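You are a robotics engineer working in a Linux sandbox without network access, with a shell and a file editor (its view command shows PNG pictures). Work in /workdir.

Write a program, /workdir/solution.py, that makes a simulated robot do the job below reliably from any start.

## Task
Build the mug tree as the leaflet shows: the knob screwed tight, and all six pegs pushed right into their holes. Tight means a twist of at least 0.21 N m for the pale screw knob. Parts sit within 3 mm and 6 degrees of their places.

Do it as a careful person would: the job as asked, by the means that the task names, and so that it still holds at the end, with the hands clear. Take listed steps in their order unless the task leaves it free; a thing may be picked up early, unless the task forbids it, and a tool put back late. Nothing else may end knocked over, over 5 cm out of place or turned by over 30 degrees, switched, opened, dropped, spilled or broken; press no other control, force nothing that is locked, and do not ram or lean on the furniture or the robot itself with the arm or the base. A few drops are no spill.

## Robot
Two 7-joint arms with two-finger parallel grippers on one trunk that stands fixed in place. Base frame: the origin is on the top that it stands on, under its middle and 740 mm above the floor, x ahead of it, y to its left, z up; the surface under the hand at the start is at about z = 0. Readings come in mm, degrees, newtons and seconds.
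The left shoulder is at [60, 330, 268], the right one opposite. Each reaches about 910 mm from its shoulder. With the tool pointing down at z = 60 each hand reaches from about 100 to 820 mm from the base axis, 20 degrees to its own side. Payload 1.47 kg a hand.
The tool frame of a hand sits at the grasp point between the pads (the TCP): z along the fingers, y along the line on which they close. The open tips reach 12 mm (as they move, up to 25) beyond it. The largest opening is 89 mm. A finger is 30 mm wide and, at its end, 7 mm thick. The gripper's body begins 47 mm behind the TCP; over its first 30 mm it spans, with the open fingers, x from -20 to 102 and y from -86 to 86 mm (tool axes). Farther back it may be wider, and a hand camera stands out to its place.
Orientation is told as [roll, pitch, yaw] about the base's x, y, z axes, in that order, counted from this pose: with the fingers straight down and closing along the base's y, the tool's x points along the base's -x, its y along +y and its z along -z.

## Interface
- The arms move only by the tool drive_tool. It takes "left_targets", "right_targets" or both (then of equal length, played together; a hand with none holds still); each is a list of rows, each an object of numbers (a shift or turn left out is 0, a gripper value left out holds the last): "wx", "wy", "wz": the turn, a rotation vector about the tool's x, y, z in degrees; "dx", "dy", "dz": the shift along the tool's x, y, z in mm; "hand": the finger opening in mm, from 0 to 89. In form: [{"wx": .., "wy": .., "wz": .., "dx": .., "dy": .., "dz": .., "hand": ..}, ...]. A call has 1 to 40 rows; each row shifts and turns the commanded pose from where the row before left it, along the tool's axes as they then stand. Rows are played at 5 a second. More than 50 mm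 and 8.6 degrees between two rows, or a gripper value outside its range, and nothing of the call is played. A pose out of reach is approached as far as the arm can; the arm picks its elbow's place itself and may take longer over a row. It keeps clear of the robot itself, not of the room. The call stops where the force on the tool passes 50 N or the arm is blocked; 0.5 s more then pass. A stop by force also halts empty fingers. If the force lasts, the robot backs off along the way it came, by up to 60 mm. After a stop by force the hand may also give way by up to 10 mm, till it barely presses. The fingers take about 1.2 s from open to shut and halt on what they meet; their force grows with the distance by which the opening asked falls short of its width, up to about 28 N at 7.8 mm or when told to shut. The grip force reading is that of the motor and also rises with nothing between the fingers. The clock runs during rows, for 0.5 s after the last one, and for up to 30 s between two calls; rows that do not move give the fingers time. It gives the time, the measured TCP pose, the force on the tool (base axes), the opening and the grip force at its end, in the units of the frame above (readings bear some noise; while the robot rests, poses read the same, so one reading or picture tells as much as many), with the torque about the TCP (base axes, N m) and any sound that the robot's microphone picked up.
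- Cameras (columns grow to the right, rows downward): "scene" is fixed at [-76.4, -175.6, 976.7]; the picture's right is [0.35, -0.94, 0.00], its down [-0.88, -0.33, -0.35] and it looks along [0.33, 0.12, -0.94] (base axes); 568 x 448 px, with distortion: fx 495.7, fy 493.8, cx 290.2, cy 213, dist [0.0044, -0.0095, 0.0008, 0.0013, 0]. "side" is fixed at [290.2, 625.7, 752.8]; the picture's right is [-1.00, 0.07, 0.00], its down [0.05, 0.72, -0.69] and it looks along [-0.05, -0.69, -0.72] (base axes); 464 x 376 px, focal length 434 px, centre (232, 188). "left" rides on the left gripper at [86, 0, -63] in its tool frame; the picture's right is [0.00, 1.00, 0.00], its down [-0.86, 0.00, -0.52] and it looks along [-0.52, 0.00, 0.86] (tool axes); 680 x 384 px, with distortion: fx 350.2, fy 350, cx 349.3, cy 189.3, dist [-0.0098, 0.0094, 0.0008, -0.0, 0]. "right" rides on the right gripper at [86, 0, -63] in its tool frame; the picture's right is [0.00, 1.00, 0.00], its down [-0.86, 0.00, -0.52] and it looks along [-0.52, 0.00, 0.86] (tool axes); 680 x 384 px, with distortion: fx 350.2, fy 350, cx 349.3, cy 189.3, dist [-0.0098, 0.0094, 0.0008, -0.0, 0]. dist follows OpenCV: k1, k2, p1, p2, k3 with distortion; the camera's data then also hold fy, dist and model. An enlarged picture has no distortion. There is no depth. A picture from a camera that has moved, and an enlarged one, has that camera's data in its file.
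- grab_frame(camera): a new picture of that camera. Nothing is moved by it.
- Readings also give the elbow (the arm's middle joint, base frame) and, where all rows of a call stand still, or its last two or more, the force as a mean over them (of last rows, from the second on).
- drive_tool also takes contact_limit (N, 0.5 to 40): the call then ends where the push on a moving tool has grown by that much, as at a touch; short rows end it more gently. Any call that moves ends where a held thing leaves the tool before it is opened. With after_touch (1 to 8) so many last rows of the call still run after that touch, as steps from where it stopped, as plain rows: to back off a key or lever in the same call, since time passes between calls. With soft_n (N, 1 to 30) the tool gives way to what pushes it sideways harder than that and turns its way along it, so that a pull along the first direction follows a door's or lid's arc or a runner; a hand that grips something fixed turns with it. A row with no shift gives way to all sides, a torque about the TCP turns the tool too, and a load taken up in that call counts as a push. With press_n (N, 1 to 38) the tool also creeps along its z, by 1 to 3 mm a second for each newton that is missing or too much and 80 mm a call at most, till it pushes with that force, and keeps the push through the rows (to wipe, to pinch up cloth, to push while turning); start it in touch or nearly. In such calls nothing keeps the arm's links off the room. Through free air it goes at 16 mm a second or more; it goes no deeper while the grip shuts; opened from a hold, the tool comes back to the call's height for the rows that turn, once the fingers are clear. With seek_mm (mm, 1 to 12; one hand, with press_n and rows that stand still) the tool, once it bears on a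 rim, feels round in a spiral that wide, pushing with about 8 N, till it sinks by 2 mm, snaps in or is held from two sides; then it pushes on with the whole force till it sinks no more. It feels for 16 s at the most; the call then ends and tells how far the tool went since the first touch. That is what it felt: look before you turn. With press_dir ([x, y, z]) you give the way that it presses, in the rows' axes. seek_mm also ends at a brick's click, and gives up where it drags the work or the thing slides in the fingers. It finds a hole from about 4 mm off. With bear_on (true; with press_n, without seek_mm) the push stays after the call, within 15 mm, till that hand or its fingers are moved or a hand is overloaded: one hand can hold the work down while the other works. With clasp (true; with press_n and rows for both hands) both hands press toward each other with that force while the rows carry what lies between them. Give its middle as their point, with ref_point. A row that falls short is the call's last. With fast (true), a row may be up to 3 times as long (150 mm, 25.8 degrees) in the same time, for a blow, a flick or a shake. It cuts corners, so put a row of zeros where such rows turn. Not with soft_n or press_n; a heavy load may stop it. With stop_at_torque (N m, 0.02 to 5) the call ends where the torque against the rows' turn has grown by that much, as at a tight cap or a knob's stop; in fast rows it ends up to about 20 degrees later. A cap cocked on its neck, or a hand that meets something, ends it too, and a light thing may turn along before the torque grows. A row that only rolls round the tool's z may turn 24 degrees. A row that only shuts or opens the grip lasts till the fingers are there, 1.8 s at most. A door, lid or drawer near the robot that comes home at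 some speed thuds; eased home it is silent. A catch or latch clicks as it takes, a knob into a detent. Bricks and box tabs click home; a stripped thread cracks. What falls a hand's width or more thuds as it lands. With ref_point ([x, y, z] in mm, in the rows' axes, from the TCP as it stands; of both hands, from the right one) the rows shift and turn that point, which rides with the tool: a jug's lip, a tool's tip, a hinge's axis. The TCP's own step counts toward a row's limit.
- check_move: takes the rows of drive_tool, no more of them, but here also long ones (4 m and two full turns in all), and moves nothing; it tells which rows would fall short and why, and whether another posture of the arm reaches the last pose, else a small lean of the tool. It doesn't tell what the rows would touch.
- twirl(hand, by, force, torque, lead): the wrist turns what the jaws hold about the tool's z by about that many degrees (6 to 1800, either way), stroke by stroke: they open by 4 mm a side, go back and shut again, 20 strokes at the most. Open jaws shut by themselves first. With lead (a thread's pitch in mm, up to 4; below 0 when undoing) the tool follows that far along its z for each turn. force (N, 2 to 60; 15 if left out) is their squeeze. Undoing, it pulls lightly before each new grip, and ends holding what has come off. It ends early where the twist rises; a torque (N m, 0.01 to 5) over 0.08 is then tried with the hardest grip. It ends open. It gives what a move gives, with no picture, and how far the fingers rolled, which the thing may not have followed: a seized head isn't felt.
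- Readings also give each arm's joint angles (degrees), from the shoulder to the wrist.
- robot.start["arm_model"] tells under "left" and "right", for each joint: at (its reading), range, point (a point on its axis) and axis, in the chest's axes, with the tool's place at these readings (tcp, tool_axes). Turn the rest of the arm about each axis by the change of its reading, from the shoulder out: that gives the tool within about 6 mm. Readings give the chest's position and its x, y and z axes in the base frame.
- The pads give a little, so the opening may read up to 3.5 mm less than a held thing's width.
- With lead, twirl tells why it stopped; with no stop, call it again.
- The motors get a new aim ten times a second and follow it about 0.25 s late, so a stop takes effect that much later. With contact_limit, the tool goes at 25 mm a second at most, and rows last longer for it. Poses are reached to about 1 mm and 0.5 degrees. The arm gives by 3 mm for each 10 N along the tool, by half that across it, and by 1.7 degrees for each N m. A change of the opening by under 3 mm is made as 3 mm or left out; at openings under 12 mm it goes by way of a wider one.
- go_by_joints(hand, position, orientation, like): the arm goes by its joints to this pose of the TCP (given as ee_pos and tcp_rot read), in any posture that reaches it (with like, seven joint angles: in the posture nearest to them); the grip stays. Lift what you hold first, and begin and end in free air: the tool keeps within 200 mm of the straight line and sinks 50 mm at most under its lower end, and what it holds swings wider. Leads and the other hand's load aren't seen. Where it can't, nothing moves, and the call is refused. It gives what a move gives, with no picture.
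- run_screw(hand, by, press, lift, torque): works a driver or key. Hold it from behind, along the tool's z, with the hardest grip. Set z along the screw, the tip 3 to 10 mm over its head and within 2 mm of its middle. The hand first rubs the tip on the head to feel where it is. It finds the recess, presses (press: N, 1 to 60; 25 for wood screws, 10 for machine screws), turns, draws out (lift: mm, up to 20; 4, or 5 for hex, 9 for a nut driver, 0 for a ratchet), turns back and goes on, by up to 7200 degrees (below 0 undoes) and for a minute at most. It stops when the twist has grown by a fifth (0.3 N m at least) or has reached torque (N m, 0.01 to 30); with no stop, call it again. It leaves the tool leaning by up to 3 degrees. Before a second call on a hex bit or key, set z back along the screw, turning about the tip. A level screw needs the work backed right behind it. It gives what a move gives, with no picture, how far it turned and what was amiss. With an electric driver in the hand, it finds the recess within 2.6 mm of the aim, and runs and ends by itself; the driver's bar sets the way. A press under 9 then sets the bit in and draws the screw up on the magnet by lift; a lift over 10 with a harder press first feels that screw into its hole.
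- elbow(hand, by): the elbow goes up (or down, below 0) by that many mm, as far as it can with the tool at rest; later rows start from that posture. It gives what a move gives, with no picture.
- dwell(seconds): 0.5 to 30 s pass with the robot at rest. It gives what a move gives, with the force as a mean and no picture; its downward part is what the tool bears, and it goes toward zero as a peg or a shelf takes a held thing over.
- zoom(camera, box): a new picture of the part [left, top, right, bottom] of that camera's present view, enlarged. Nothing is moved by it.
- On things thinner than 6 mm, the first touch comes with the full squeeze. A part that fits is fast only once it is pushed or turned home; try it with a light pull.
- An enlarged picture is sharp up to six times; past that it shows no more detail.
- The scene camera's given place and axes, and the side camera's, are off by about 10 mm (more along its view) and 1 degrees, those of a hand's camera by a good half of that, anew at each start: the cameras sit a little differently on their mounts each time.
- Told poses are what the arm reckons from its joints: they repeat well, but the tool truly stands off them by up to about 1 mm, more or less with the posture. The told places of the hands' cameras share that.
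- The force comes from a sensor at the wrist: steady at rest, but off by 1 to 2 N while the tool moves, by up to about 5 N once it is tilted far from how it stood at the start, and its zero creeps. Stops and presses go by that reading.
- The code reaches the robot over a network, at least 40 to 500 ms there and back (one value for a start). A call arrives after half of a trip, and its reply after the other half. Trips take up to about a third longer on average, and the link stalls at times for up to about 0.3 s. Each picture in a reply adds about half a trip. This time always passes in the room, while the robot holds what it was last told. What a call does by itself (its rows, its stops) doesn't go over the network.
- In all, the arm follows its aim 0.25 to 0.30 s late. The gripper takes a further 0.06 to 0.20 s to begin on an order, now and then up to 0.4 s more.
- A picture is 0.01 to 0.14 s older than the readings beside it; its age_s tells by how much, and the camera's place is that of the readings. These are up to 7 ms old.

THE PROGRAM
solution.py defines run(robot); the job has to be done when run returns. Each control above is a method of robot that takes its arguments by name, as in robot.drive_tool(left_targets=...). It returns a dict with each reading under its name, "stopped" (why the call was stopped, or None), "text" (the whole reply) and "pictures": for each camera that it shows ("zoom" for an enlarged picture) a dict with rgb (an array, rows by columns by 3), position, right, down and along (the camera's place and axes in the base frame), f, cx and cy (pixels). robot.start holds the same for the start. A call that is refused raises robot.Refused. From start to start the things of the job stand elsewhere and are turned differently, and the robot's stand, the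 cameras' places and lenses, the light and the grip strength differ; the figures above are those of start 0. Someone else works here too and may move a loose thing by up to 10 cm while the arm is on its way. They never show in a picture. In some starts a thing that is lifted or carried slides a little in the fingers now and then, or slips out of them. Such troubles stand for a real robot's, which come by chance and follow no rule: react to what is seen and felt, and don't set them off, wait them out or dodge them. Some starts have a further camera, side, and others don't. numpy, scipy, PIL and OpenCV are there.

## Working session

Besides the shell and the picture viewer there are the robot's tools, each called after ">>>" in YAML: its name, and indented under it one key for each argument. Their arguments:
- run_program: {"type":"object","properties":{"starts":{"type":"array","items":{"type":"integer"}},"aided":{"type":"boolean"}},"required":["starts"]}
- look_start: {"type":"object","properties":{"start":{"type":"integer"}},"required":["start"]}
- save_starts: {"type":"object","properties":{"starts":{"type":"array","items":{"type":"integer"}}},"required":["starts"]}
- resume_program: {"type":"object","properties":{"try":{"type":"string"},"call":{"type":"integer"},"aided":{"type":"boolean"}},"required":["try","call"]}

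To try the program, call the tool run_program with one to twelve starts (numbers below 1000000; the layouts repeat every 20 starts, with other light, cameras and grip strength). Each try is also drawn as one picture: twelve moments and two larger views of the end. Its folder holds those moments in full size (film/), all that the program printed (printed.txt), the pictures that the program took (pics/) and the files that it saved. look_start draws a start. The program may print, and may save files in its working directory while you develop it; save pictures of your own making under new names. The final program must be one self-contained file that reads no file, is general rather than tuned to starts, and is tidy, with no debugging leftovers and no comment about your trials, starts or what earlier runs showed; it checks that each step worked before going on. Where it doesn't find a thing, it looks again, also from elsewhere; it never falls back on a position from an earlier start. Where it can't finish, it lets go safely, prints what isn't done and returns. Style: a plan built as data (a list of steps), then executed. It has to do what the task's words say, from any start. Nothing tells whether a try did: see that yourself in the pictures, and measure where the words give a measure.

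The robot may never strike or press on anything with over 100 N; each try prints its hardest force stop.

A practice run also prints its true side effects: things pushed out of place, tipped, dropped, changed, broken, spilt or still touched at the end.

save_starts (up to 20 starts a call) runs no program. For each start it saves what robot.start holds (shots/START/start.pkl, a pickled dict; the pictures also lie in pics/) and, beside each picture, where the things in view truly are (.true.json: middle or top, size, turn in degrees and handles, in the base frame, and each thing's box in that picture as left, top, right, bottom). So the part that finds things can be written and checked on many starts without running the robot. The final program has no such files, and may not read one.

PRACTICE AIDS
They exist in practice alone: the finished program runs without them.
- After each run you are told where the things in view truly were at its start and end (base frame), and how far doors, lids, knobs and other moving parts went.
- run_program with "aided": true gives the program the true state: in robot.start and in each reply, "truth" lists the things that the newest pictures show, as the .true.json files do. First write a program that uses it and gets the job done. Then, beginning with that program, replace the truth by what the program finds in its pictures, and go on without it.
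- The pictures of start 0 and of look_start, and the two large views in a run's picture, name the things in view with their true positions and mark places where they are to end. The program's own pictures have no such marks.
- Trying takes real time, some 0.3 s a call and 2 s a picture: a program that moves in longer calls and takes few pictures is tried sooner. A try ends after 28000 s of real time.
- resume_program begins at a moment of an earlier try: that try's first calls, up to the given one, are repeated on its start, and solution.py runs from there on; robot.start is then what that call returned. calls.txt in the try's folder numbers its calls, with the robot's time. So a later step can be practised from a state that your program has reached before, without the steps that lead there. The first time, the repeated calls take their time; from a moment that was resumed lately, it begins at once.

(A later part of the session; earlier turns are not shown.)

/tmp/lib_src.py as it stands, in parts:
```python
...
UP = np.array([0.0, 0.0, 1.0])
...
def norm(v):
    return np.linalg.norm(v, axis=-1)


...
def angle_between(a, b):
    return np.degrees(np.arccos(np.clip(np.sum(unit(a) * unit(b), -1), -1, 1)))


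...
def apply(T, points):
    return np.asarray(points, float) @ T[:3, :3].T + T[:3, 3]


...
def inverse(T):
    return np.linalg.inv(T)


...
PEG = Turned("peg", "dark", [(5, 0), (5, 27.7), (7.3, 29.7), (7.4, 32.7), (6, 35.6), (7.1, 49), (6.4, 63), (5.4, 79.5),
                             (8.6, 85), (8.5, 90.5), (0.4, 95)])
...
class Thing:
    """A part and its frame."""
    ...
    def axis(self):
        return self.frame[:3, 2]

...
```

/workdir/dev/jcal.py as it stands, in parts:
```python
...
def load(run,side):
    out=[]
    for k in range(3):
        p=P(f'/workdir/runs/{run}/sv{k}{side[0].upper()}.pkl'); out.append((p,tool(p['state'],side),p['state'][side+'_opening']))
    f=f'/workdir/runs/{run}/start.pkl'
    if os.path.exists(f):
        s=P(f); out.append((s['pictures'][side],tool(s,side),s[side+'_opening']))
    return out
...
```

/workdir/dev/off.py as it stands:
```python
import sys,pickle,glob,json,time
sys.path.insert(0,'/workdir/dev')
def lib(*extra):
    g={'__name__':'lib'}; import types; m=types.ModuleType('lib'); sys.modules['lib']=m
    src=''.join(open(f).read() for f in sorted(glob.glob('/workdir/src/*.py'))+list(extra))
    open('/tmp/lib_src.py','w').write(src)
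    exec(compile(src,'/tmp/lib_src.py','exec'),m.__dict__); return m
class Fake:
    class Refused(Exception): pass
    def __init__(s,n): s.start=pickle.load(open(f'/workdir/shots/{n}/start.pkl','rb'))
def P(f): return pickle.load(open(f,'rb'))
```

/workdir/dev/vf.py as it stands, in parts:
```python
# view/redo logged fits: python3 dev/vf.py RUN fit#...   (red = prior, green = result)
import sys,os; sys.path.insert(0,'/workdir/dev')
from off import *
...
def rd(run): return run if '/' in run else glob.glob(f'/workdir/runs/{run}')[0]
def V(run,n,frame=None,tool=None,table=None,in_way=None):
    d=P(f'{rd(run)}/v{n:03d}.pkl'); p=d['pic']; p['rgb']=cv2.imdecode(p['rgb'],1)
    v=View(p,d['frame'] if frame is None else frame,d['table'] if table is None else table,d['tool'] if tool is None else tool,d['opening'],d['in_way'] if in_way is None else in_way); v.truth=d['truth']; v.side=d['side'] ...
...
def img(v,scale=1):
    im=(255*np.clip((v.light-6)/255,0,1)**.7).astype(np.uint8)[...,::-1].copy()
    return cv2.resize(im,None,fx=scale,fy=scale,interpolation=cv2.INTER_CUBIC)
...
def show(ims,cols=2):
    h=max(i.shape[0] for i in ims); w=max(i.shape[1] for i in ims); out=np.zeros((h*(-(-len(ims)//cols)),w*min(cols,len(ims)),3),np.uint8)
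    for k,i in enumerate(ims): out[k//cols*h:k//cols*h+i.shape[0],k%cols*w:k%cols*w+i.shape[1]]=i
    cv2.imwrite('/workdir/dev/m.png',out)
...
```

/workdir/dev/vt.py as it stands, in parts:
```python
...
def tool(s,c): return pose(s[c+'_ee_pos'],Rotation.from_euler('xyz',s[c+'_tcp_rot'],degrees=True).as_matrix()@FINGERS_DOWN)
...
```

```bash
cd /workdir; for s in 5 8; do head -75 runs/018_start$s/printed.txt | cut -c1-150; done
```

```text
roll -20.0
straight  off[ 0  0] start[ 0.6  0.1] end[ 12.5   0.1   0.4] F[ 0.9 -0.8 -0.2] load[-2.1 -0.  66. ] IN
scoop     off[ 0  0] start[ 0.4  1.1] end[ 13.2   0.    0.5] F[ 0.4 -1.   0.2] load[-0.6 -0.1 65.3] IN
wiggle    off[ 0  0] start[ 0.6 -0.1] end[12.5  0.4 -0. ] F[ 0.5  1.   0.3] load[-0.5  0.  65.3] IN
helix     off[ 0  0] start[-0.1 -0.5] end[ 3.7  0.9 -0. ] F[ 0.4 -0.9 -0.3] load[-0.4 -0.  65.3] caught
straight  off[ 0.   1.2] start[-0.1  0.9] end[ 3.5  0.5  0.7] F[ 0.5 -1.2 -0. ] load[-1.  -0.1 65.3] caught
scoop     off[ 0.   1.2] start[ 0.9  1.2] end[ 12.5   1.3   0.8] F[-1.1 -2.8  1.3] load[-0.9  0.2 65.1] IN
wiggle    off[ 0.   1.2] start[ 0.   0.8] end[11.5 -0.2 -0.1] F[ 0.4 -2.4  3.6] load[  3.1   0.4  65.4] IN
helix     off[ 0.   1.2] start[ 1.   0.3] end[ 4.1  1.2  0.4] F[ 0.6 -1.1 -0. ] load[  2.9   0.2  65.5] caught
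straight  off[ 0.  -1.2] start[ 0.3 -1.5] end[ 3.9  0.3  0. ] F[ 0.3 -1.1 -0.2] load[  3.    0.2  65.5] caught
scoop     off[ 0.  -1.2] start[-0.4 -0.8] end[ 3.2  0.3 -0.3] F[ 0.5 -0.7  0.2] load[  0.6   0.   65.5] caught
wiggle    off[ 0.  -1.2] start[-0.  -1.4] end[ 4.3  0.3 -1.2] F[ 1.3 -0.3  0.7] load[ 1.7 -0.  66.3] caught
helix     off[ 0.  -1.2] start[ 0.1 -1.2] end[ 6.6 -0.1 -1.3] F[ 1.  -1.2  1. ] load[ 3.8 -0.2 68.1] caught
straight  off[ 1.5  0. ] start[ 1.1  0.6] end[ 7.   1.8  1.1] F[ 0.4 -0.6  0.7] load[ 6.9 -0.3 66.7] caught
scoop     off[ 1.5  0. ] start[ 1.7 -0.6] end[ 7.4  2.6  0.1] F[ 1.2  0.   1.2] load[ 7.  -0.1 66.7] caught
wiggle    off[ 1.5  0. ] start[ 1.9 -0.3] end[ 7.3  3.1  1. ] F[ 0.9  0.1  0.3] load[ 6.6 -0.6 66.7] caught
helix     off[ 1.5  0. ] start[ 1.5  0.2] end[ 7.   1.2  0.9] F[ 0.6 -0.4 -0.2] load[ 6.5 -0.6 66.7] caught
straight  off[-1.5  0. ] start[-1.2  0.1] end[ 6.6 -0.8  0.8] F[ 0.4 -0.4  0.5] load[ 6.6 -0.5 66.7] caught
scoop     off[-1.5  0. ] start[-1.6 -0.3] end[ 6.7 -0.7  1. ] F[ 0.7 -0.7  0.2] load[ 6.8 -0.4 66.7] caught
wiggle    off[-1.5  0. ] start[-2.3  0.3] end[ 6.6 -0.8  0.9] F[ 0.4 -0.8  0.5] load[ 7.  -0.1 66.7] caught
helix     off[-1.5  0. ] start[-1.7 -0. ] end[ 6.7 -1.8 -0.6] F[ 0.8 -1.1  0.1] load[ 7.  -0.1 66.7] caught
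straight  off[ 1.2  1.2] start[ 2.1  1.2] end[ 7.4  1.8  1.3] F[ 0.2 -1.2  0.6] load[ 7.2 -0.  66.7] caught
scoop     off[ 1.2  1.2] start[ 1.2  1.4] end[ 7.7  1.8  1.6] F[-0.1 -0.7  0.6] load[  7.2   0.   66.7] caught
wiggle    off[ 1.2  1.2] start[ 1.6  1.7] end[ 8.3  2.4  1.8] F[ 0.3 -0.7  0.4] load[  7.3   0.1  66.7] caught
helix     off[ 1.2  1.2] start[ 1.2  1. ] end[ 8.3  1.2  1.7] F[ 0.4 -1.1  0. ] load[  7.4   0.2  66.7] caught
straight  off[-1.2 -1.2] start[-1.3 -0.9] end[12.3 -1.5 -1.1] F[ 1.3 -1.4  2.3] load[  7.3   0.1  66.7] IN
scoop     off[-1.2 -1.2] start[-0.3 -1.3] end[13.  -1.6 -0.8] F[ 1.  -1.2  0.8] load[  7.4   0.2  66.7] IN
wiggle    off[-1.2 -1.2] start[-1.2 -1.4] end[12.6 -0.9 -1.6] F[ 1.1 -1.2  0.7] load[  7.5   0.3  66.7] IN
helix     off[-1.2 -1.2] start[-1.3 -1.3] end[12.8 -1.  -0.8] F[ 0.5 -1.5 -0.1] load[  8.3   0.4  67.2] IN
straight  off[-1.2  1.2] start[-0.9  1.3] end[11.9 -0.3  1.3] F[ 0.6 -1.3 -0.3] load[  8.2   0.3  67.2] IN
scoop     off[-1.2  1.2] start[-0.9  1.6] end[13.4 -1.5  1.8] F[ 1.  -1.4  0. ] load[  8.2   0.3  67.2] IN
wiggle    off[-1.2  1.2] start[-0.3  1.1] end[13.3 -0.9  0.9] F[ 1.4 -2.1  1.8] load[  8.2   0.3  67.2] IN
helix     off[-1.2  1.2] start[-0.3  1.3] end[13.4 -0.8  1.5] F[ 0.4 -1.5 -0.1] load[  8.2   0.3  67.2] IN
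straight  off[ 1.2 -1.2] start[ 1.4 -1.4] end[12.3  1.  -0.9] F[ 1.3 -1.6  2.6] load[  8.2   0.3  67.2] IN
scoop     off[ 1.2 -1.2] start[ 1.7 -1.3] end[13.2  0.9 -1.7] F[ 0.9 -1.2 -0.1] load[  8.4   0.5  67.2] IN
wiggle    off[ 1.2 -1.2] start[ 0.8 -1.3] end[13.   1.5 -1.2] F[ 0.3 -1.3 -0.1] load[  8.4   0.5  67.2] IN
helix     off[ 1.2 -1.2] start[ 2.1 -1. ] end[13.4  1.1 -0.7] F[ 0.6 -1.7  0.8] load[  8.4   0.5  67.2] IN
push [14.1  0.2 -0.7] [-0.  -1.1 -0.4] holder [ 296.1   55.7  132.3] 
push [15.4 -0.6 -0.4] [ 1.4 -1.   1.6] holder [ 296.1   55.7  132.3] 
push [16.   0.1 -0.4] [ 1.5 -0.9  2.5] holder [ 296.1   55.7  132.3] 
push [17.5 -0.  -0.6] [ 0.3 -1.5  2.5] holder [ 296.1   55.7  132.3] 
push [19.  -0.4 -0.4] [ 0.8 -1.4  1.5] holder [ 296.1   55.7  132.3] 
push [20.3 -0.4 -0.5] [ 0.9 -1.6  2.4] holder [ 296.1   55.7  132.3] 
push [20.8 -0.  -0.2] [ 0.8 -1.5  2.9] holder [ 296.1   55.8  132.3] 
push [22.6 -0.5 -0.7] [ 0.8 -2.3  2. ] holder [ 296.1   55.8  132.3] 
push [23.9 -0.8 -0.1] [ 1.2 -1.2  1.2] holder [ 296.1   55.8  132.3] 
push [24.5 -0.3 -0.7] [ 0.9 -1.4  2.1] holder [ 296.1   55.8  132.3] 
push [26.3 -0.6 -0.8] [ 0.9 -2.   1.2] holder [ 296.1   55.8  132.3] 
push [26.7 -0.1 -0.6] [ 1.2 -1.5  2. ] holder [ 296.1   55.8  132.3] 
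push [28.1 -0.4 -0.3] [ 0.7 -1.4  1.9] holder [ 296.1   55.8  132.3] 
push [29.6 -0.6 -0.9] [ 1.4 -1.   1. ] holder [ 296.1   55.8  132.3] 
push [30.7 -0.4 -1.2] [ 1.3 -1.9  2.1] holder [ 296.1   55.8  132.3] 
push [31.8 -0.2 -1. ] [ 1.6 -1.4  1.6] holder [ 296.1   55.8  132.3] 
after 8 N [('mug tree foot', [293.0, 54.0, 141.0], 0), ('pale peg hub', [293.0, 54.0, 123.0], 0), ('dark mug peg', [278.0, 19.0, 147.0], 16)]
pull [31.8 -0.  -1. ] [ 1.  -1.7  0.4] holder [ 296.    55.9  132.3] 
pull [30.3  0.1 -0.3] [ 0.6 -1.3 -0.3] holder [ 296.1   55.8  132.3] 
pull [28.6  0.  -0.3] [ 0.4 -1.5 -0.3] holder [ 296.1   55.8  132.3] 
pull [26.7 -0.2 -0.4] [ 0.3 -1.2 -0.1] holder [ 296.1   55.7  132.3] 
pull [26.6 -0.2 -0.6] [ 0.2 -1.3  0.1] holder [ 296.1   55.7  132.3] 
pull [25.3 -0.2 -0.9] [ 0.4 -1.3 -0.2] holder [ 296.1   55.7  132.3] 
pull [23.9  0.3 -0.1] [ 0.6 -1.6 -0.2] holder [ 296.1   55.7  132.3] 
pull [22.4  0.1 -0.5] [ 0.2 -1.4 -0.3] holder [ 296.1   55.7  132.3] 
push [24.1  0.4 -0.2] [ 0.3 -1.5 -0.1] holder [ 296.1   55.7  132.3] 
push [25.4  0.  -0.7] [ 0.2 -1.6 -0.5] holder [ 296.1   55.7  132.3] 
push [26.6  0.6 -0.9] [ 0.5 -1.6 -0.4] holder [ 296.1   55.7  132.3] 
push [27.1 -0.6 -0.9] [ 0.2 -1.5 -0.4] holder [ 296.1   55.7  132.3] 
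push [28.2  0.5 -0.4] [ 0.2 -1.4 -0.3] holder [ 296.1   55.7  132.3] 
push [30.1  0.5 -0.6] [ 0.2 -1.4 -0.4] holder [ 296.1   55.7  132.3] 
push [31.4  0.2 -1.1] [ 0.6 -1.4 -0.3] holder [ 296.1   55.7  132.3] 
push [32.  -0.4 -0.6] [ 2.4 -0.9  1.5] holder [ 296.1   55.7  132.3] 
push [32.8 -1.2 -0.7] [ 2.  -1.2  4.1] holder [ 296.1   55.9  132.3] 
push [33.3 -1.5 -0.6] [ 3.  -1.   6.1] holder [ 296.1   56.   132.3] 
push [33.8 -2.  -0.3] [ 3.8 -1.8  7.3] holder [ 296.1   56.2  132.3] 
push [34.7 -2.7 -0. ] [ 4.  -0.9  6.8] holder [ 296.3   56.5  132.2] 
push [36.1 -2.7  0.3] [ 4.2 -1.2  8.5] holder [ 296.6   57.1  132. ] 
roll 5.1746378985761845e-15
straight  off[ 0  0] start[ 0.7 -0. ] end[12.5  0.7 -0.2] F[-2.7 -1.9  0.6] load[-1.8  0.  66. ] IN
scoop     off[ 0  0] start[-0.6 -0.2] end[ 12.7   0.1   0.1] F[-2.4 -1.8  0.7] load[-2.  -0.1 65.6] IN
wiggle    off[ 0  0] start[-0.5 -0.4] end[12.  -0.1 -0. ] F[-3.2 -2.4  2.5] load[-2.3 -0.1 65.5] IN
helix     off[ 0  0] start[ 0.2 -0.1] end[12.7  0.5 -0.2] F[-2.6 -2.5  0.9] load[-2.5  0.  65.6] IN
straight  off[ 0.   1.2] start[-0.6  2. ] end[ 12.1   0.5   0.5] F[-2.5 -4.7  2.4] load[-2.5  0.1 65.7] IN
scoop     off[ 0.   1.2] start[ 0.1  1.2] end[ 12.6   1.    0.6] F[-2.  -4.6  1.8] load[-2.3  0.4 66.1] IN
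wiggle    off[ 0.   1.2] start[-0.3  1.2] end[ 11.4   0.8   0.5] F[-3.8 -4.2  1.6] load[-1.7  0.4 66. ] IN
helix     off[ 0.   1.2] start[-0.2  0.8] end[ 3.   0.6  0.3] F[-2.5 -2.6  1.5] load[-2.   0.4 65.8] caught
straight  off[ 0.  -1.2] start[-0.  -1.6] end[ 3.1 -0.  -1.5] F[-2.1 -2.1  0.7] load[-1.6  0.1 65.9] caught
scoop     off[ 0.  -1.2] start[ 0.8 -1.1] end[ 3.1  1.2 -0.4] F[-2.1 -2.1  0.7] load[-1.6 -0.1 65.6] caught
wiggle    off[ 0.  -1.2] start[ 0.4 -1.3] end[ 3.5  1.5 -0.6] F[-1.8 -2.   1.2] load[-1.6 -0.2 65.6] caught
helix     off[ 0.  -1.2] start[ 0.1 -0.2] end[ 3.6  0.9  0.5] F[-1.7 -1.6  1. ] load[-1.6 -0.3 65.5] caught
straight  off[ 1.5  0. ] start[ 2.   0.9] end[ 3.6  2.4  0.1] F[-2.  -2.   0.8] load[-1.4 -0.3 65.6] caught
scoop     off[ 1.5  0. ] start[ 2.7 -0.1] end[ 3.9  3.3  0.2] F[-1.8 -1.3  1.9] load[-1.4 -0.3 65.6] caught
wiggle    off[ 1.5  0. ] start[ 2.2 -0.3] end[ 3.4  2.5  0.2] F[-2.1 -1.9  1.5] load[-1.4 -0.4 65.6] caught
helix     off[ 1.5  0. ] start[ 1.5  0.4] end[ 3.4  3.2  0.4] F[-2.5 -2.6  2.5] load[-1.4 -0.3 65.6] caught
straight  off[-1.5  0. ] start[-1. -1.] end[11.8 -2.4 -0.9] F[-1.8 -2.1  3.9] load[-1.2 -0.3 65.8] IN
scoop     off[-1.5  0. ] start[-1.   0.3] end[13.  -2.  -0.2] F[-1.1 -1.7  2.4] load[-0.8 -0.4 66. ] IN
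wiggle    off[-1.5  0. ] start[-0.9 -0.1] end[13.1 -1.   0.2] F[-1.6 -2.   1.2] load[-0.8 -0.4 66. ] IN
helix     off[-1.5  0. ] start[-1.5 -0.7] end[12.8 -2.1 -0.8] F[-1.4 -2.9  2.9] load[ 1.5 -0.5 65.8] IN
straight  off[ 1.2  1.2] start[ 2.1  1.1] end[ 12.2   1.1   1.2] F[-1.9 -1.7  1.5] load[ 1.6 -0.4 65.9] IN
scoop     off[ 1.2  1.2] start[ 1.1  0.6] end[ 12.6   1.2   0.6] F[-0.9 -2.5  1.9] load[ 1.6 -0.5 65.9] IN
wiggle    off[ 1.2  1.2] start[ 0.8  1.1] end[ 12.2   0.4   0.8] F[-2.  -2.2  1.2] load[ 1.8 -0.5 65.9] IN
helix     off[ 1.2  1.2] start[ 0.9  1.6] end[ 12.8   1.4   1.4] F[-1.4 -2.7  3.1] load[ 1.7 -0.5 65.9] IN
straight  off[-1.2 -1.2] start[-1.4 -1.2] end[12.8 -0.9 -2. ] F[-1.8 -2.4  0.4] load[ 1.8 -0.5 65.8] IN
scoop     off[-1.2 -1.2] start[-1.1 -1.7] end[14.  -0.9 -1. ] F[-1.8 -1.7  0.8] load[ 1.8 -0.5 65.8] IN
wiggle    off[-1.2 -1.2] start[-1.  -1.2] end[12.8 -1.1 -0.8] F[-1.9 -2.   0.6] load[ 1.8 -0.5 65.8] IN
helix     off[-1.2 -1.2] start[-0.5 -1.8] end[12.8 -0.2 -1.5] F[-1.6 -1.9  0.6] load[ 1.8 -0.5 65.8] IN
straight  off[-1.2  1.2] start[-0.7  0. ] end[12.8 -0.9  0.2] F[-2.2 -1.9  0.7] load[ 2.  -0.5 65.8] IN
scoop     off[-1.2  1.2] start[-1.  1.] end[13.5 -0.8  1. ] F[-2.2 -2.   0.7] load[ 1.9 -0.5 65.8] IN
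wiggle    off[-1.2  1.2] start[-0.6  0.9] end[12.9 -0.4  0.3] F[-2.1 -2.1  0.6] load[ 1.9 -0.5 65.7] IN
helix     off[-1.2  1.2] start[-1.2  1.6] end[13.2 -0.8  1.7] F[-2.1 -2.5  0.9] load[ 1.9 -0.5 65.8] IN
straight  off[ 1.2 -1.2] start[ 1.6 -1.8] end[12.3  1.9 -1.3] F[-1.6 -2.1  0.9] load[ 1.9 -0.5 65.7] IN
scoop     off[ 1.2 -1.2] start[ 1.2 -0.6] end[13.   0.5 -0.7] F[-0.9 -1.7  1.9] load[ 1.9 -0.6 65.7] IN
wiggle    off[ 1.2 -1.2] start[ 1.3 -2.1] end[13.   0.9 -2.3] F[-1.8 -2.1  0.7] load[ 2.  -0.6 65.7] IN
helix     off[ 1.2 -1.2] start[ 1.  -1.6] end[13.6  1.1 -1.7] F[-1.3 -2.4  1.1] load[ 2.  -0.6 65.7] IN
push [12.9  0.3 -0.6] [-1.5 -2.   0.7] holder [ 388.1   60.5  131.8] 
push [14.4  0.2 -1.2] [-1.4 -2.4  1.9] holder [ 388.1   60.5  131.8] 
push [15.7 -0.3 -1.4] [-1.2 -2.   1.2] holder [ 388.1   60.5  131.8] 
push [15.9 -0.2 -1.3] [-0.9 -2.8  2.4] holder [ 388.1   60.5  131.8] 
push [18.2  0.2 -1.1] [-0.9 -2.3  2.1] holder [ 388.1   60.5  131.8] 
push [19.  -0.2 -0.5] [-1.3 -2.1  2.7] holder [ 388.1   60.5  131.8] 
push [20.6 -0.3 -1. ] [-0.9 -1.9  1.5] holder [ 388.1   60.5  131.8] 
push [21.  -0.  -1.1] [-0.7 -2.   2.8] holder [ 388.1   60.5  131.8] 
push [23.2  0.2 -1.5] [-0.7 -2.4  0.8] holder [ 388.1   60.6  131.8] 
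push [24.1 -0.4 -1. ] [-0.9 -2.6  0.9] holder [ 388.1   60.5  131.8] 
push [25.2 -0.1 -1.1] [-0.3 -1.8  2.7] holder [ 388.1   60.5  131.8] 
push [26.  -0.2 -1.3] [-1.  -2.8  1.2] holder [ 388.1   60.6  131.8] 
push [27.  -0.3 -1.3] [-0.2 -2.8  2.4] holder [ 388.1   60.6  131.8] 
push [28.8 -0.3 -1.3] [-0.8 -1.6  1.8] holder [ 388.1   60.6  131.8] 
push [30.5 -0.  -1.4] [-1.6 -2.   1.2] holder [ 388.1   60.6  131.8] 
push [30.7 -0.2 -1.2] [-0.6 -3.2  1.7] holder [ 388.2   60.6  131.8] 
after 8 N [('mug tree foot', [384.0, 57.0, 141.0], 0), ('pale peg hub', [385.0, 57.0, 123.0], 0), ('dark mug peg', [350.0, 37.0, 140.0], 10)]
pull [30.6 -0.  -1. ] [-1.3 -2.1  1.7] holder [ 388.1   60.6  131.8] 
pull [29.1 -0.  -1.4] [-1.9 -1.9  0.6] holder [ 388.1   60.5  131.8] 
pull [28.   0.5 -0.7] [-2.  -2.   0.6] holder [ 388.1   60.5  131.8] 
pull [27.6  0.2 -0.9] [-2.  -2.   0.5] holder [ 388.1   60.5  131.8] 
pull [25.9  0.2 -1.5] [-1.9 -1.8  0.4] holder [ 388.1   60.5  131.8] 
pull [24.4  0.4 -0.9] [-1.9 -2.1  0.6] holder [ 388.1   60.5  131.8] 
pull [23.3  0.4 -1.6] [-1.9 -1.6  0.5] holder [ 388.1   60.5  131.8] 
pull [21.4  0.6 -1.3] [-1.8 -1.5  0.3] holder [ 388.1   60.5  131.8] 
push [23.2  0.2 -1.5] [-1.6 -2.2  0.6] holder [ 388.1   60.5  131.8] 
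push [24.7 -0.2 -1.1] [-2.  -2.5  0.8] holder [ 388.1   60.5  131.8] 
push [25.1  0.5 -0.7] [-1.8 -2.2  0.7] holder [ 388.1   60.5  131.8] 
push [27.4  0.5 -0.9] [-1.7 -1.6  0.8] holder [ 388.1   60.5  131.8] 
push [28.1 -0.2 -1. ] [-1.9 -1.5  0.8] holder [ 388.1   60.5  131.8] 
push [28.9  0.5 -1.4] [-1.9 -1.7  0.6] holder [ 388.1   60.5  131.8] 
push [30.1  0.  -1.1] [-1.3 -1.6  1.1] holder [ 388.1   60.5  131.8] 
push [31.6 -0.6 -1.4] [-0.5 -1.5  1.6] holder [ 388.1   60.5  131.8] 
push [31.9 -0.5 -1.7] [-0.5 -2.3  3.6] holder [ 388.1   60.5  131.8] 
push [33.5 -0.1 -1.7] [-0.8 -2.2  4.5] holder [ 388.2   60.6  131.8] 
push [33.6  0.  -1.7] [-1.3 -2.5  4.7] holder [ 388.2   60.7  131.8] 
push [33.9  0.2 -1.5] [-1.9 -1.4  9.5] holder [ 388.3   60.8  131.8] 
push [34.6  0.4 -1.5] [-1.4 -1.6 10.2] holder [ 388.9   61.   131.9] 
```

```bash
cd /workdir && grep -n "PIC" runs/018_start8/log.txt | sed -n 14,70p | grep "sight>look" | sed -E 's/.*PIC ([0-9]+).*\(.peg.,([^)]*)\).*/\1 \2/' | tr '\n' ';'; python3 - <<'E'
import sys; sys.path.insert(0,'/workdir/dev')
from vf import *
ims=[]
for n in (41,43,45,47,49,51,53,57,77):
    v=V('018_start8',n); im=cv2.resize(img(v),None,fx=.66,fy=.66); cv2.putText(im,str(n)+str([t['tilt'] for t in v.truth if 'mug peg' in t['name'] and t['centre'][2]>90]),(5,20),0,.6,(0,0,255),2); ims.append(im)
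show(ims,3)
E
```

```text
15 315,17,166,146,52;17 314,18,166,146,52;19 315,17,166,145,53;21 314,17,165,143,55;23 314,17,165,143,54;25 315,16,165,144,53;27 317,16,166,144,52;29 317,16,165,144,53;31 316,15,166,146,48;33 315,17,167,146,48;35 317,18,168,146,47;37 316,19,168,145,47;39 317,18,167,147,44;41 318,18,168,147,44;43 318,18,169,147,44;45 318,19,169,148,44;47 319,17,168,148,41;49 317,18,166,151,32;51 317,16,167,152,31;53 314,20,168,148,30;55 317,17,167,152,31;57 319,16,169,152,30;59 319,17,169,152,29;61 320,14,169,154,29;63 319,16,170,153,29;65 317,16,168,153,29;67 315,18,168,152,29;69 316,17,167,152,29;
```

View /workdir/dev/m.png

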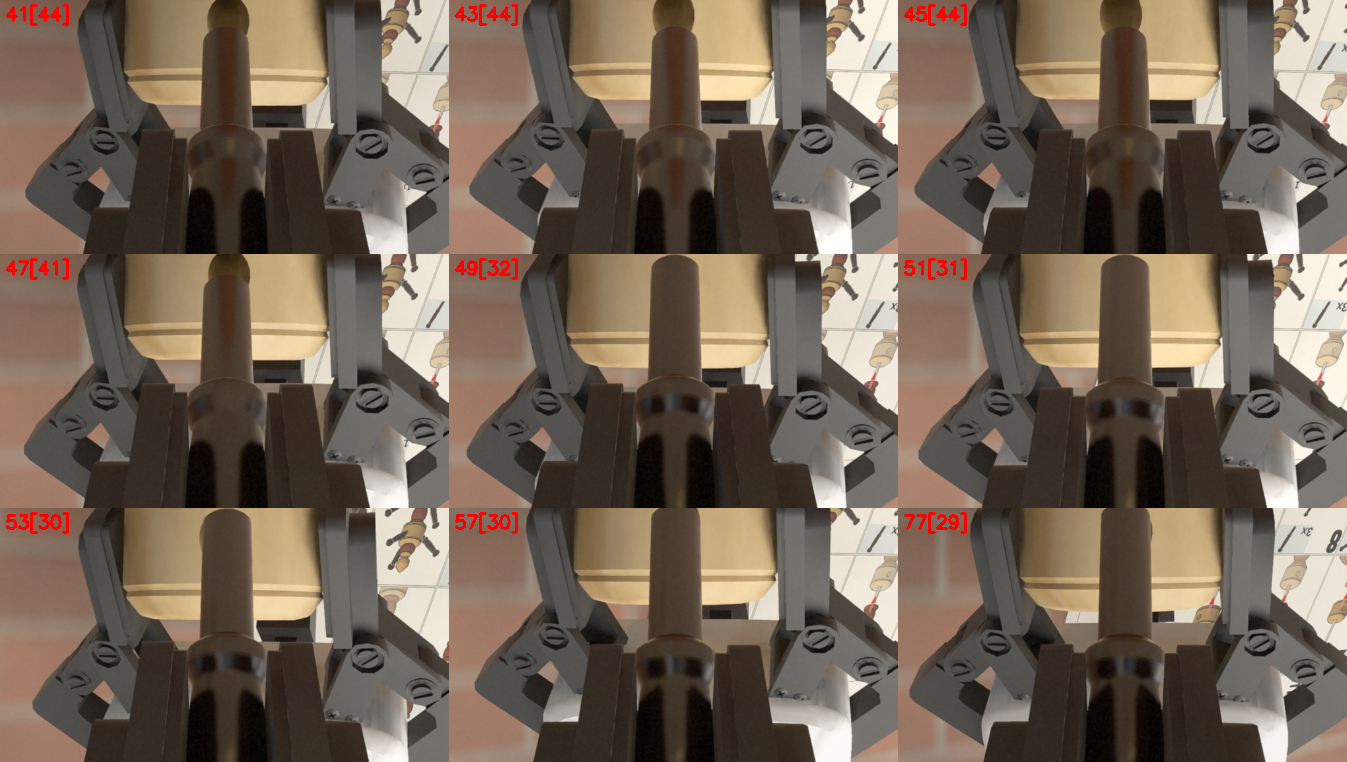

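```bash
cd /workdir && cat > /tmp/t20.py <<'E'
import sys; sys.path.insert(0,'/workdir/dev')
from vf import *
np.set_printoptions(precision=1,sign=' ')
run=sys.argv[1]; fits=P(f'{rd(run)}/fits.pkl'); seen={}
for k,f in enumerate(fits):
    if f['things'][0][0]=='peg' and f['reach']==12: seen[f['views'][0][0]]=k
for n,k in list(seen.items())[:int(sys.argv[2])]:
    d=P(f'{rd(run)}/v{n:03d}.pkl'); tool=d['tool']; t=min([t for t in d['truth'] if 'mug peg' in t['name']],key=lambda t:norm(np.array(t['centre'])-tool[:3,3]))
    c=apply(inverse(tool),t['centre']); f=fits[k]; est=Thing(PEG,f['motion']@f['things'][0][1]); pri=Thing(PEG,f['things'][0][1])
    tilt_tool=angle_between(-tool[:3,2],UP)
    print(n,k,'true centre',c,'pivot %.0f'%(t['tilt']-tilt_tool),'| prior',pri.middle,'%.1f'%np.degrees(np.arcsin(-pri.axis[0])),'| slid',est.middle,'%.1f'%np.degrees(np.arcsin(-est.axis[0])))
E
python3 /tmp/t20.py 018_start8 22; python3 /tmp/t20.py 018_start5 14;  python3 /tmp/t20.py 017_start3 20
```

```text
13 12 true centre [-0.6 -0.1 18. ] pivot -0 | prior [-2.8  0.  18.3] 0.2 | slid [-2.4 -0.  18.3] 1.1
15 18 true centre [-0.7 -0.2 17.6] pivot -0 | prior [-2.1 -0.1 18.8] 0.2 | slid [-2.7 -0.  18.3] 1.4
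17 24 true centre [-0.8  0.3 18.5] pivot -1 | prior [-2.  -0.  18.5] 0.2 | slid [-2.4 -0.  17.9] 1.6
19 30 true centre [-0.4 -0.4 18.5] pivot 1 | prior [-2.2 -0.  18.1] 0.3 | slid [-2.6 -0.  18.2] 0.0
21 36 true centre [-1.1 -0.1 17.8] pivot 2 | prior [-2.5 -0.  18. ] 0.2 | slid [-2.6 -0.  18.4] -1.2
23 42 true centre [-0.3 -0.3 18.6] pivot 2 | prior [-2.6  0.  18.1] 0.2 | slid [-2.5  0.  18.4] -1.1
25 48 true centre [-0.5  0.3 18.4] pivot 1 | prior [-2.7  0.1 18.2] 0.2 | slid [-2.4  0.2 18.5] 0.2
27 54 true centre [-1.3 -0.4 18. ] pivot -0 | prior [-2.5  0.2 18.6] 0.2 | slid [-1.9  0.2 17.9] 0.9
29 60 true centre [-0.7  0.5 18.6] pivot 1 | prior [-2.   0.2 18.5] 0.2 | slid [-1.8  0.2 17.8] 0.1
31 66 true centre [-1.3 -0.3 17.9] pivot -4 | prior [-2.2  0.2 18.3] 0.2 | slid [-1.6  0.2 16.9] 5.0
33 72 true centre [-1.4 -0.5 18. ] pivot -4 | prior [-1.8  0.  18.4] 0.2 | slid [-1.4 -0.1 17.3] 1.7
35 78 true centre [-1.6 -0.3 18. ] pivot -5 | prior [-1.8 -0.2 18.1] 0.3 | slid [-2.1 -0.2 18.1] 1.1
37 84 true centre [-0.8 -0.1 18.4] pivot -5 | prior [-1.9 -0.2 18.1] 0.3 | slid [-2.8 -0.1 17.6] 6.6
39 90 true centre [-1.4 -0.3 17.9] pivot -8 | prior [-1.9 -0.2 18. ] 0.3 | slid [-2.7 -0.1 17.8] 6.4
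41 96 true centre [-1.7 -0.1 17.8] pivot -8 | prior [-1.7 -0.2 18.1] 0.3 | slid [-2.7 -0.1 18. ] 5.9
43 102 true centre [-1.2 -0.5 18.1] pivot -8 | prior [-1.6 -0.2 18.1] 0.3 | slid [-2.7 -0.1 17.9] 6.2
45 108 true centre [-1.   0.5 18. ] pivot -8 | prior [-1.6 -0.2 18.1] 0.3 | slid [-1.9 -0.1 18.4] 0.6
47 114 true centre [-1.2 -0.5 18. ] pivot -11 | prior [-1.6 -0.1 18.1] 0.3 | slid [-2.3  0.  18. ] 5.5
49 120 true centre [-2.1  0.2 18. ] pivot -20 | prior [-1.5 -0.1 18.3] 0.3 | slid [-1.7 -0.  17.8] 6.5
51 126 true centre [-2.5  0.2 18.5] pivot -22 | prior [-1.  -0.1 18.5] 0.3 | slid [-1.2 -0.1 18.6] 0.8
53 132 true centre [-2.2 -0.5 17.9] pivot -22 | prior [-1.  -0.1 18.5] 0.3 | slid [-1.7 -0.  18.5] 3.9
55 138 true centre [-3.1  0.4 18.3] pivot -25 | prior [-1.7 -0.  18.5] 3.9 | slid [-2.   0.  18.8] 4.6
13 12 true centre [-1.2  0.1 18.5] pivot -0 | prior [-3.1  0.  19. ] -0.0 | slid [-2.4  0.1 17. ] 1.7
15 18 true centre [-0.3 -1.  18.9] pivot -0 | prior [-2.2  0.1 18.8] 0.0 | slid [-2.3  0.1 18.5] 0.4
17 24 true centre [-1.2 -0.3 19.2] pivot -1 | prior [-2.1  0.  18.5] 0.0 | slid [-1.8  0.1 17.8] 1.4
19 30 true centre [-1.  -0.3 19.3] pivot -3 | prior [-1.8  0.1 17.8] 1.4 | slid [  0.2   0.   19.4] 3.6
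21 36 true centre [-1.  -0.4 18.9] pivot -3 | prior [-1.7  0.1 17.8] 1.4 | slid [-1.6  0.1 17.4] 3.2
23 42 true centre [-1.7 -0.1 18.6] pivot -2 | prior [-1.6  0.1 17.8] 1.4 | slid [-1.9  0.1 17.8] 1.2
25 48 true centre [-1.2  0.2 18.2] pivot -4 | prior [-1.9  0.1 17.8] 1.2 | slid [-1.7  0.2 16.7] 4.5
27 54 true centre [-1.2  0.3 18.3] pivot -3 | prior [-1.8  0.3 17.7] 1.2 | slid [  0.8   0.4  18. ] 2.9
29 60 true centre [-1.5 -0.6 18.5] pivot -6 | prior [  0.8   0.4  18. ] 2.9 | slid [-0.4  0.3 18. ] 1.9
31 66 true centre [-2.1  0.1 18.5] pivot -9 | prior [  0.6   0.3  18. ] 2.9 | slid [  3.8   0.3  19.5] 2.6
33 72 true centre [-1.1 -0.3 17.8] pivot -10 | prior [  0.6   0.3  18. ] 2.9 | slid [-0.8  0.2 18. ] 1.7
35 78 true centre [-2.1 -0.  17.9] pivot -10 | prior [-0.8  0.2 18. ] 1.7 | slid [-0.1  0.1 18.9] 3.6
37 84 true centre [-1.9 -0.6 17.6] pivot -12 | prior [  0.2   0.1  18.8] 1.8 | slid [ 0.3 -0.  20.1] 5.0
39 90 true centre [-2.2 -0.3 18.3] pivot -15 | prior [ 2.4 -0.  20.6] 1.8 | slid [ 2.1 -0.  19.5] 5.7
48 63 true centre [-0.4  0.2 17.2] pivot -0 | prior [-2.6 -0.  17.4] -0.0 | slid [-1.3  0.1 16.5] 0.2
50 69 true centre [-0.8  0.  16.8] pivot -1 | prior [-1.3  0.2 16.7] 0.0 | slid [-1.7  0.1 17. ] 0.4
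57 78 true centre [ 0.4 -1.2 19. ] pivot 0 | prior [-1.5  0.  19. ] -0.2 | slid [  1.2   0.   16.5] -0.8
59 84 true centre [  0.8   0.6  19.7] pivot -0 | prior [  0.1   0.1  17.6] -0.2 | slid [  0.3   0.   17.4] -0.4
66 93 true centre [ 0.4 -0.3 18.1] pivot -0 | prior [-2.4 -0.  18.3] -0.0 | slid [  0.6   0.   15.5] -0.7
68 99 true centre [-1.  -0.3 18.5] pivot -0 | prior [-0.9  0.1 17.1] -0.0 | slid [-0.5  0.1 16.9] -0.3
74 107 true centre [  0.    0.3  18.2] pivot 0 | prior [-2.2  0.  18.6] -0.4 | slid [  0.2   0.   16.2] -0.8
76 113 true centre [-0.1  0.3 18.4] pivot 1 | prior [-1.   0.1 17.6] -0.4 | slid [-0.7  0.1 17.3] -0.6
80 121 true centre [-0.   0.2 15.2] pivot -3 | prior [-0.9  0.1 17.4] -0.4 | slid [ 0.7 -0.  13.2] 1.6
82 127 true centre [ 0.3 -0.1 15.2] pivot -3 | prior [ 0.7 -0.  13.2] 1.6 | slid [  0.4   0.   13.5] 1.7
86 135 true centre [-0.1 -0.1 13.6] pivot -7 | prior [ 0.6 -0.  13.4] 1.6 | slid [ 0.3 -0.1 10.5] 6.6
88 141 true centre [  0.1   0.3  12.8] pivot -7 | prior [ 0.3 -0.1 10.5] 6.6 | slid [ 0.1 -0.1 11. ] 6.4
92 149 true centre [-0.7  0.2  7.6] pivot -11 | prior [ 0.1 -0.  11. ] 6.6 | slid [-0.1 -0.   6.4] 9.7
94 155 true centre [-0.9  0.2  8.2] pivot -10 | prior [ 0.6 -0.   8.8] 6.6 | slid [-0.4 -0.   6.1] 10.4
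98 163 true centre [-0.5 -0.1  5.9] pivot -12 | prior [ 1.3 -0.   7.5] 6.6 | slid [ 1.1 -0.   3.9] 9.4
100 169 true centre [-0.7  0.2  5.5] pivot -13 | prior [ 1.8 -0.   5.8] 6.6 | slid [ 1.2 -0.   4.2] 8.7
104 177 true centre [-1.4  0.2  5.8] pivot -15 | prior [ 2.1 -0.   5.1] 6.6 | slid [ 1.5 -0.1  3.5] 10.1
106 183 true centre [-1.2  0.6  4.8] pivot -15 | prior [ 3.2 -0.   4.5] 6.7 | slid [ 2.2 -0.1  3.5] 8.6
108 189 true centre [-1.9  0.5  4.5] pivot 3 | prior [ 3.3 -0.   3.9] 6.7 | slid [ 1.4  0.1  8. ] 6.3
```

```bash
cd /workdir && ls runs/017_start2 | grep -v "^v[0-9]" ; ls runs/017_start2/film; python3 -c "
import json
d=json.load(open('shots/0/pics/'+[f for f in __import__('os').listdir('shots/0/pics') if 'scene.true' in f][0])); print(d.keys()); print({k:v for k,v in d.items() if k!='things'}); print([t for t in d['things'] if 'mug peg' in t['name']][0])"; python3 - <<'E'
import pickle,glob
d=pickle.load(open(sorted(glob.glob('/workdir/runs/017_start2/v*.pkl'))[-1],'rb')); print(d['truth'])
E
```

```text
calls.txt
film
film.png
fits.pkl
log.txt
pics
printed.txt
solution.py
start.pkl
00_0s.png
01_36s.png
02_71s.png
03_130s.png
04_186s.png
05_263s.png
06_373s.png
07_517s.png
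08_675s.png
09_832s.png
10_976s.png
11_1092s.png
dict_keys(['time_s', 'things'])
{'time_s': 0.0}
{'name': 'dark mug peg', 'centre': [196.0, -177.0, 56.0], 'size': [17.0, 17.0, 95.0], 'yaw': 77.0, 'tilt': 0, 'foot_top_z': [8.0, 103.0], 'box': [333, 242, 344, 258]}
[{'name': 'mug tree foot', 'centre': [174.0, 26.0, 141.0], 'size': [160.0, 160.0, 281.0], 'yaw': -170.0, 'tilt': 0, 'foot_top_z': [0.0, 281.0]}, {'name': 'pale peg hub', 'centre': [174.0, 26.0, 123.0], 'size': [58.0, 58.0, 50.0], 'yaw': 136.0, 'tilt': 0, 'foot_top_z': [98.0, 148.0]}, {'name': 'dark mug peg', 'centre': [161.0, -22.0, 143.0], 'size': [17.0, 17.0, 95.0], 'yaw': 58.0, 'tilt': 52, 'foot_top_z': [107.0, 180.0]}, {'name': 'dark mug peg', 'centre': [126.0, 11.0, 245.0], 'size': [17.0, 17.0, 95.0], 'yaw': -1.0, 'tilt': 52, 'foot_top_z': [208.0, 282.0]}, {'name': 'dark mug peg', 'centre': [210.0, -7.0, 245.0], 'size': [17.0, 17.0, 95.0], 'yaw': 70.0, 'tilt': 52, 'foot_top_z': [207.0, 284.0]}, {'name': 'pale peg hub', 'centre': [173.0, 26.0, 225.0], 'size': [58.0, 58.0, 50.0], 'yaw': 77.0, 'tilt': 0, 'foot_top_z': [200.0, 250.0]}, {'name': 'dark mug peg', 'centre': [138.0, 61.0, 143.0], 'size': [17.0, 17.0, 95.0], 'yaw': -177.0, 'tilt': 52, 'foot_top_z': [105.0, 182.0]}, {'name': 'dark mug peg', 'centre': [185.0, 74.0, 245.0], 'size': [17.0, 17.0, 95.0], 'yaw': 160.0, 'tilt': 52, 'foot_top_z': [208.0, 282.0]}, {'name': 'dark mug peg', 'centre': [221.0, 40.0, 143.0], 'size': [17.0, 17.0, 95.0], 'yaw': 128.0, 'tilt': 52, 'foot_top_z': [105.0, 182.0]}, {'name': 'long red spacer', 'centre': [173.0, 26.0, 174.0], 'size': [36.0, 36.0, 52.0], 'yaw': -15.0, 'tilt': 0, 'foot_top_z': [148.0, 200.0]}, {'name': 'short red collar', 'centre': [173.0, 26.0, 260.0], 'size': [36.0, 36.0, 20.0], 'yaw': 180.0, 'tilt': 0, 'foot_top_z':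 [250.0, 270.0]}, {'name': 'pale screw knob', 'centre': [174.0, 26.0, 294.0], 'size': [31.0, 31.0, 48.0], 'yaw': 90.0, 'tilt': 0, 'foot_top_z': [270.0, 318.0]}, {'name': 'peg block', 'centre': [357.0, -225.0, 14.0], 'size': [144.0, 92.0, 28.0], 'yaw': -79.0, 'tilt': 0, 'foot_top_z': [0.0, 28.0]}]
```

View /workdir/runs/017_start2/film.png

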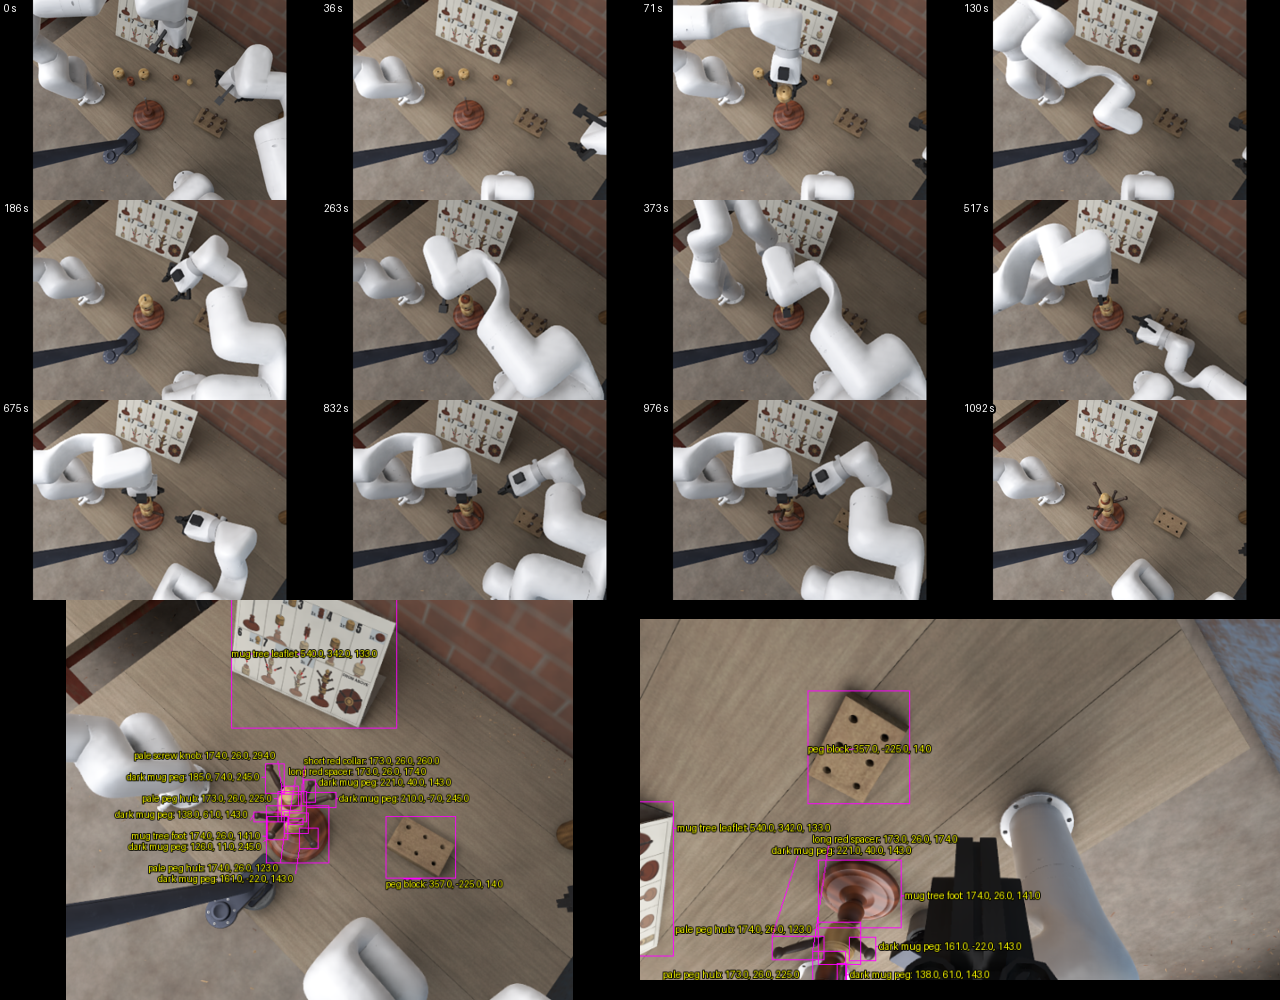

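```bash
cd /workdir && for n in 0 11 7 14 16 10; do uniq -c /tmp/why_$n.txt | head -12 | cut -c1-230; done; grep -n "REFUSED\|!!!" runs/018_start15/log.txt | cut -c1-400 | head; tail -12 runs/018_start10/log.txt | cut -c1-250
```

```text
      1 == layout 0 
      1 the right arm finds no way [ 320. -430.  410.] [ 50.4 -53.2 -34.4 115.8 -28.6 109.4 -72.2] other [320. 430. 410.] parked [ 24.2 -42.1 -25.4 117.5 -17.  101.3 -88.6]
      1 0 [227. 260. 115.] [j5 way-63@27 end-63 work-66] J7@22 [j5 way-63@34 end-63 work-66] J7@22 [j7 way-63@34 end-63 work-66] J7@22 J4@27 J7@22
      1 == layout 11 
      1 the right arm finds no way [ 320. -430.  410.] [ 39.  -47.7 -31.3 116.7 -23.5 105.1 -79.8] other [320. 430. 410.] parked [-40.2 -36.6  11.5 118.1   6.9  97.8  15.1]
      1 0 [-28. 241. 121.] [j10 way-54@26 end-42 work-43] J7@16 [j10 way-83@28 end-42 work-43] J7@16 [j10 way-116@28 end-42 work-43] J7@16 [j16 way-121@30 end-42 work-43] J7@16
      1 == layout 7 
      1 the right arm finds no way [ 320. -430.  410.] [ 11.8 -38.9 -19.1 117.8 -12.1  99.3 -95.3] other [320. 430. 410.] parked [ 10.1 -38.4 -18.3 117.9 -11.4  99.   38.8]
      1 0 [135. 282. 113.] [j6 way-3@27 end-3 work-27] J7@24 [j5 way-60@27 end-3 work-27] J7@25 [j5 way-66@30 end-3 work-27] J7@25 [j7 way-65@31 end-3 work-27] J7@25
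      1 == layout 14 
      1 the left arm finds no way [320. 430. 410.] [-12.9 -35.8  -5.  118.4  -2.9  97.3 -62.3] other [272.3 174.4 210.3] None [33.2 40.8 35.7 72.1  6.  93.7 55.2]
      1 0 [159. 115. 341.] [j4 way-64@15 end-8 work-92] [j4 way-64@15 end-8 work-92] [j4 way-64@15 end-8 work-92] [j4 way-59@19 end-8 work-92]
      1 1 [199. 172. 341.] J2@52 J7@25 J2@52 J7@25 J2@52 J7@25 J2@52 J7@25
      1 2 [129. 178. 341.] [j3 way-2@11 end28 work-31] J2@24 [j3 way-2@11 end28 work-31] J2@24 [j3 way-2@11 end28 work-31] J2@24 [j3 way6@11 end28 work-32] J2@30
      1 == layout 16 
      1 the right arm finds no way [ 320. -430.  410.] [ 39.8 -48.  -31.7 116.6 -23.8 105.4 -79.3] other [320. 430. 410.] parked [ 19.1 -40.5 -23.  117.6 -14.9 100.3 -91.5]
      1 0 [153. 188. 115.] [j4 way-15@21 end-6 work-15] J7@22 [j4 way-6@34 end-6 work-15] J7@22 [j5 way-6@34 end-6 work-15] J7@22 [j9 way-6@34 end-6 work-15] J7@22
      1 == layout 10 
      1    SHORT left [ 175.    16.1 -135.8  114.7   11.4   77.3 -110.3] [[5.6]]
      1    SHORT left [ 175.    16.1 -135.9  114.7   11.4   77.3 -118.2] [[6.1]]
      1    SHORT left [ 175.    16.  -135.9  114.7   11.4   77.3 -126.2] [[6.1]]
      1    SHORT left [ 175.    16.  -135.9  114.7   11.4   77.3 -134.2] [[6.1]]
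      1    SHORT left [ 175.    16.1 -135.8  114.7   11.5   77.3 -127.6] [[6.5]]
      1    SHORT left [ 175.    16.  -136.1  114.8   11.4   77.1 -127.6] [[6.3]]
      1    SHORT left [ 175.    15.9 -136.3  115.    11.3   76.9 -127.8] [[6.4]]
      1    SHORT left [ 175.    15.8 -136.6  115.2   11.2   76.8 -127.9] [[6.6]]
      1    SHORT left [ 175.    15.8 -136.8  115.3   11.1   76.6 -128. ] [[6.7]]
      1    SHORT left [ 175.    15.7 -137.1  115.5   10.9   76.4 -128.2] [[6.8]]
      1    SHORT left [ 175.    15.6 -137.4  115.7   10.8   76.2 -128.3] [[7.]]
58:  78.1 REFUSED right experiment>go>travel [267.8 -96.2 209.5] [ 0.5  0.6 -0.6] 10 right hand would fall short: row 9, 10 (row 9: joint 4, 7 at its end (1 is at the shoulder); short by 6.0 mm and 3.0 degrees; another posture of the arm reaches the last pose)
60:  81.7 !!!!! NoWay the right arm finds no way
  23.9 r survey>views_from_above>travel n11  p[ 309.7 -129.8  410.8] F[ 0.  -0.3 -0.1] tw-0.00 o55.3 J[ 51 -37 -14 122   3  85 -51]  
  23.9 PIC 5 right survey>views_from_above>look [('foot',355,28,141,-14,0)]
  26.5 r survey>views_from_above>travel n7  p[ 310.  -350.6  411. ] F[ 0.  -0.1 -0.1] tw-0.00 o88.7 J[ 42 -52 -31 121 -10 101 -72]  
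  26.5 PIC 6 right survey>views_from_above>look [('foot',355,28,141,-14,0)]
  26.5 MOUNT [ 2.4  0.5 -0.5] [ 0.2  0.1 -0.1] 0.81
  26.5    fit#0 place_foot>find_foot>settle v[1, 2, 3, 4, 5, 6] ['foot'] d[-3.5 -1.8  0. ] r[ 0.  0.  0.] -> [ 354.5   29.2    0. ] yaw0.0 ag0.89 n315
  26.5 STOCK foot [ 354.5   29.2] [('peg', 399, -156, 56, 0), ('peg', 408, -203, 56, 0), ('peg', 417, -250, 56, 0), ('collar', 427, 260, 10, 0), ('peg', 446, -147, 56, 0), ('peg', 464, -241, 56, 0), ('peg', 455, -194, 56, 0), ('spacer', 262, 241, 26,
  31.7 r go>park>travel n4  p[ 319.9 -430.7  410.8] F[-0.1 -0.1  0. ] tw0.01 o88.7 J[ 40 -48 -32 116 -24 106 -79]  
  35.3 l take>go>travel n13  p[ 191.2   95.7  112.7] F[ 0.2  0.2 -0.2] tw0.01 o82.1 J[ 52   1  14 137  -6  77  -6]  
  35.3 PIC 7 left fetch>take>look [('foot',355,28,141,-14,0)]
  35.3    fit#1 take>confirm>settle v[7] ['hub'] d[-9.   0.9  0. ] r[ 0.  0.  0.] -> [ 166.6  154.5    0. ] yaw-28.0 ag0.21 n125
  35.3 !!!!! Lost the hub is not where it was
```

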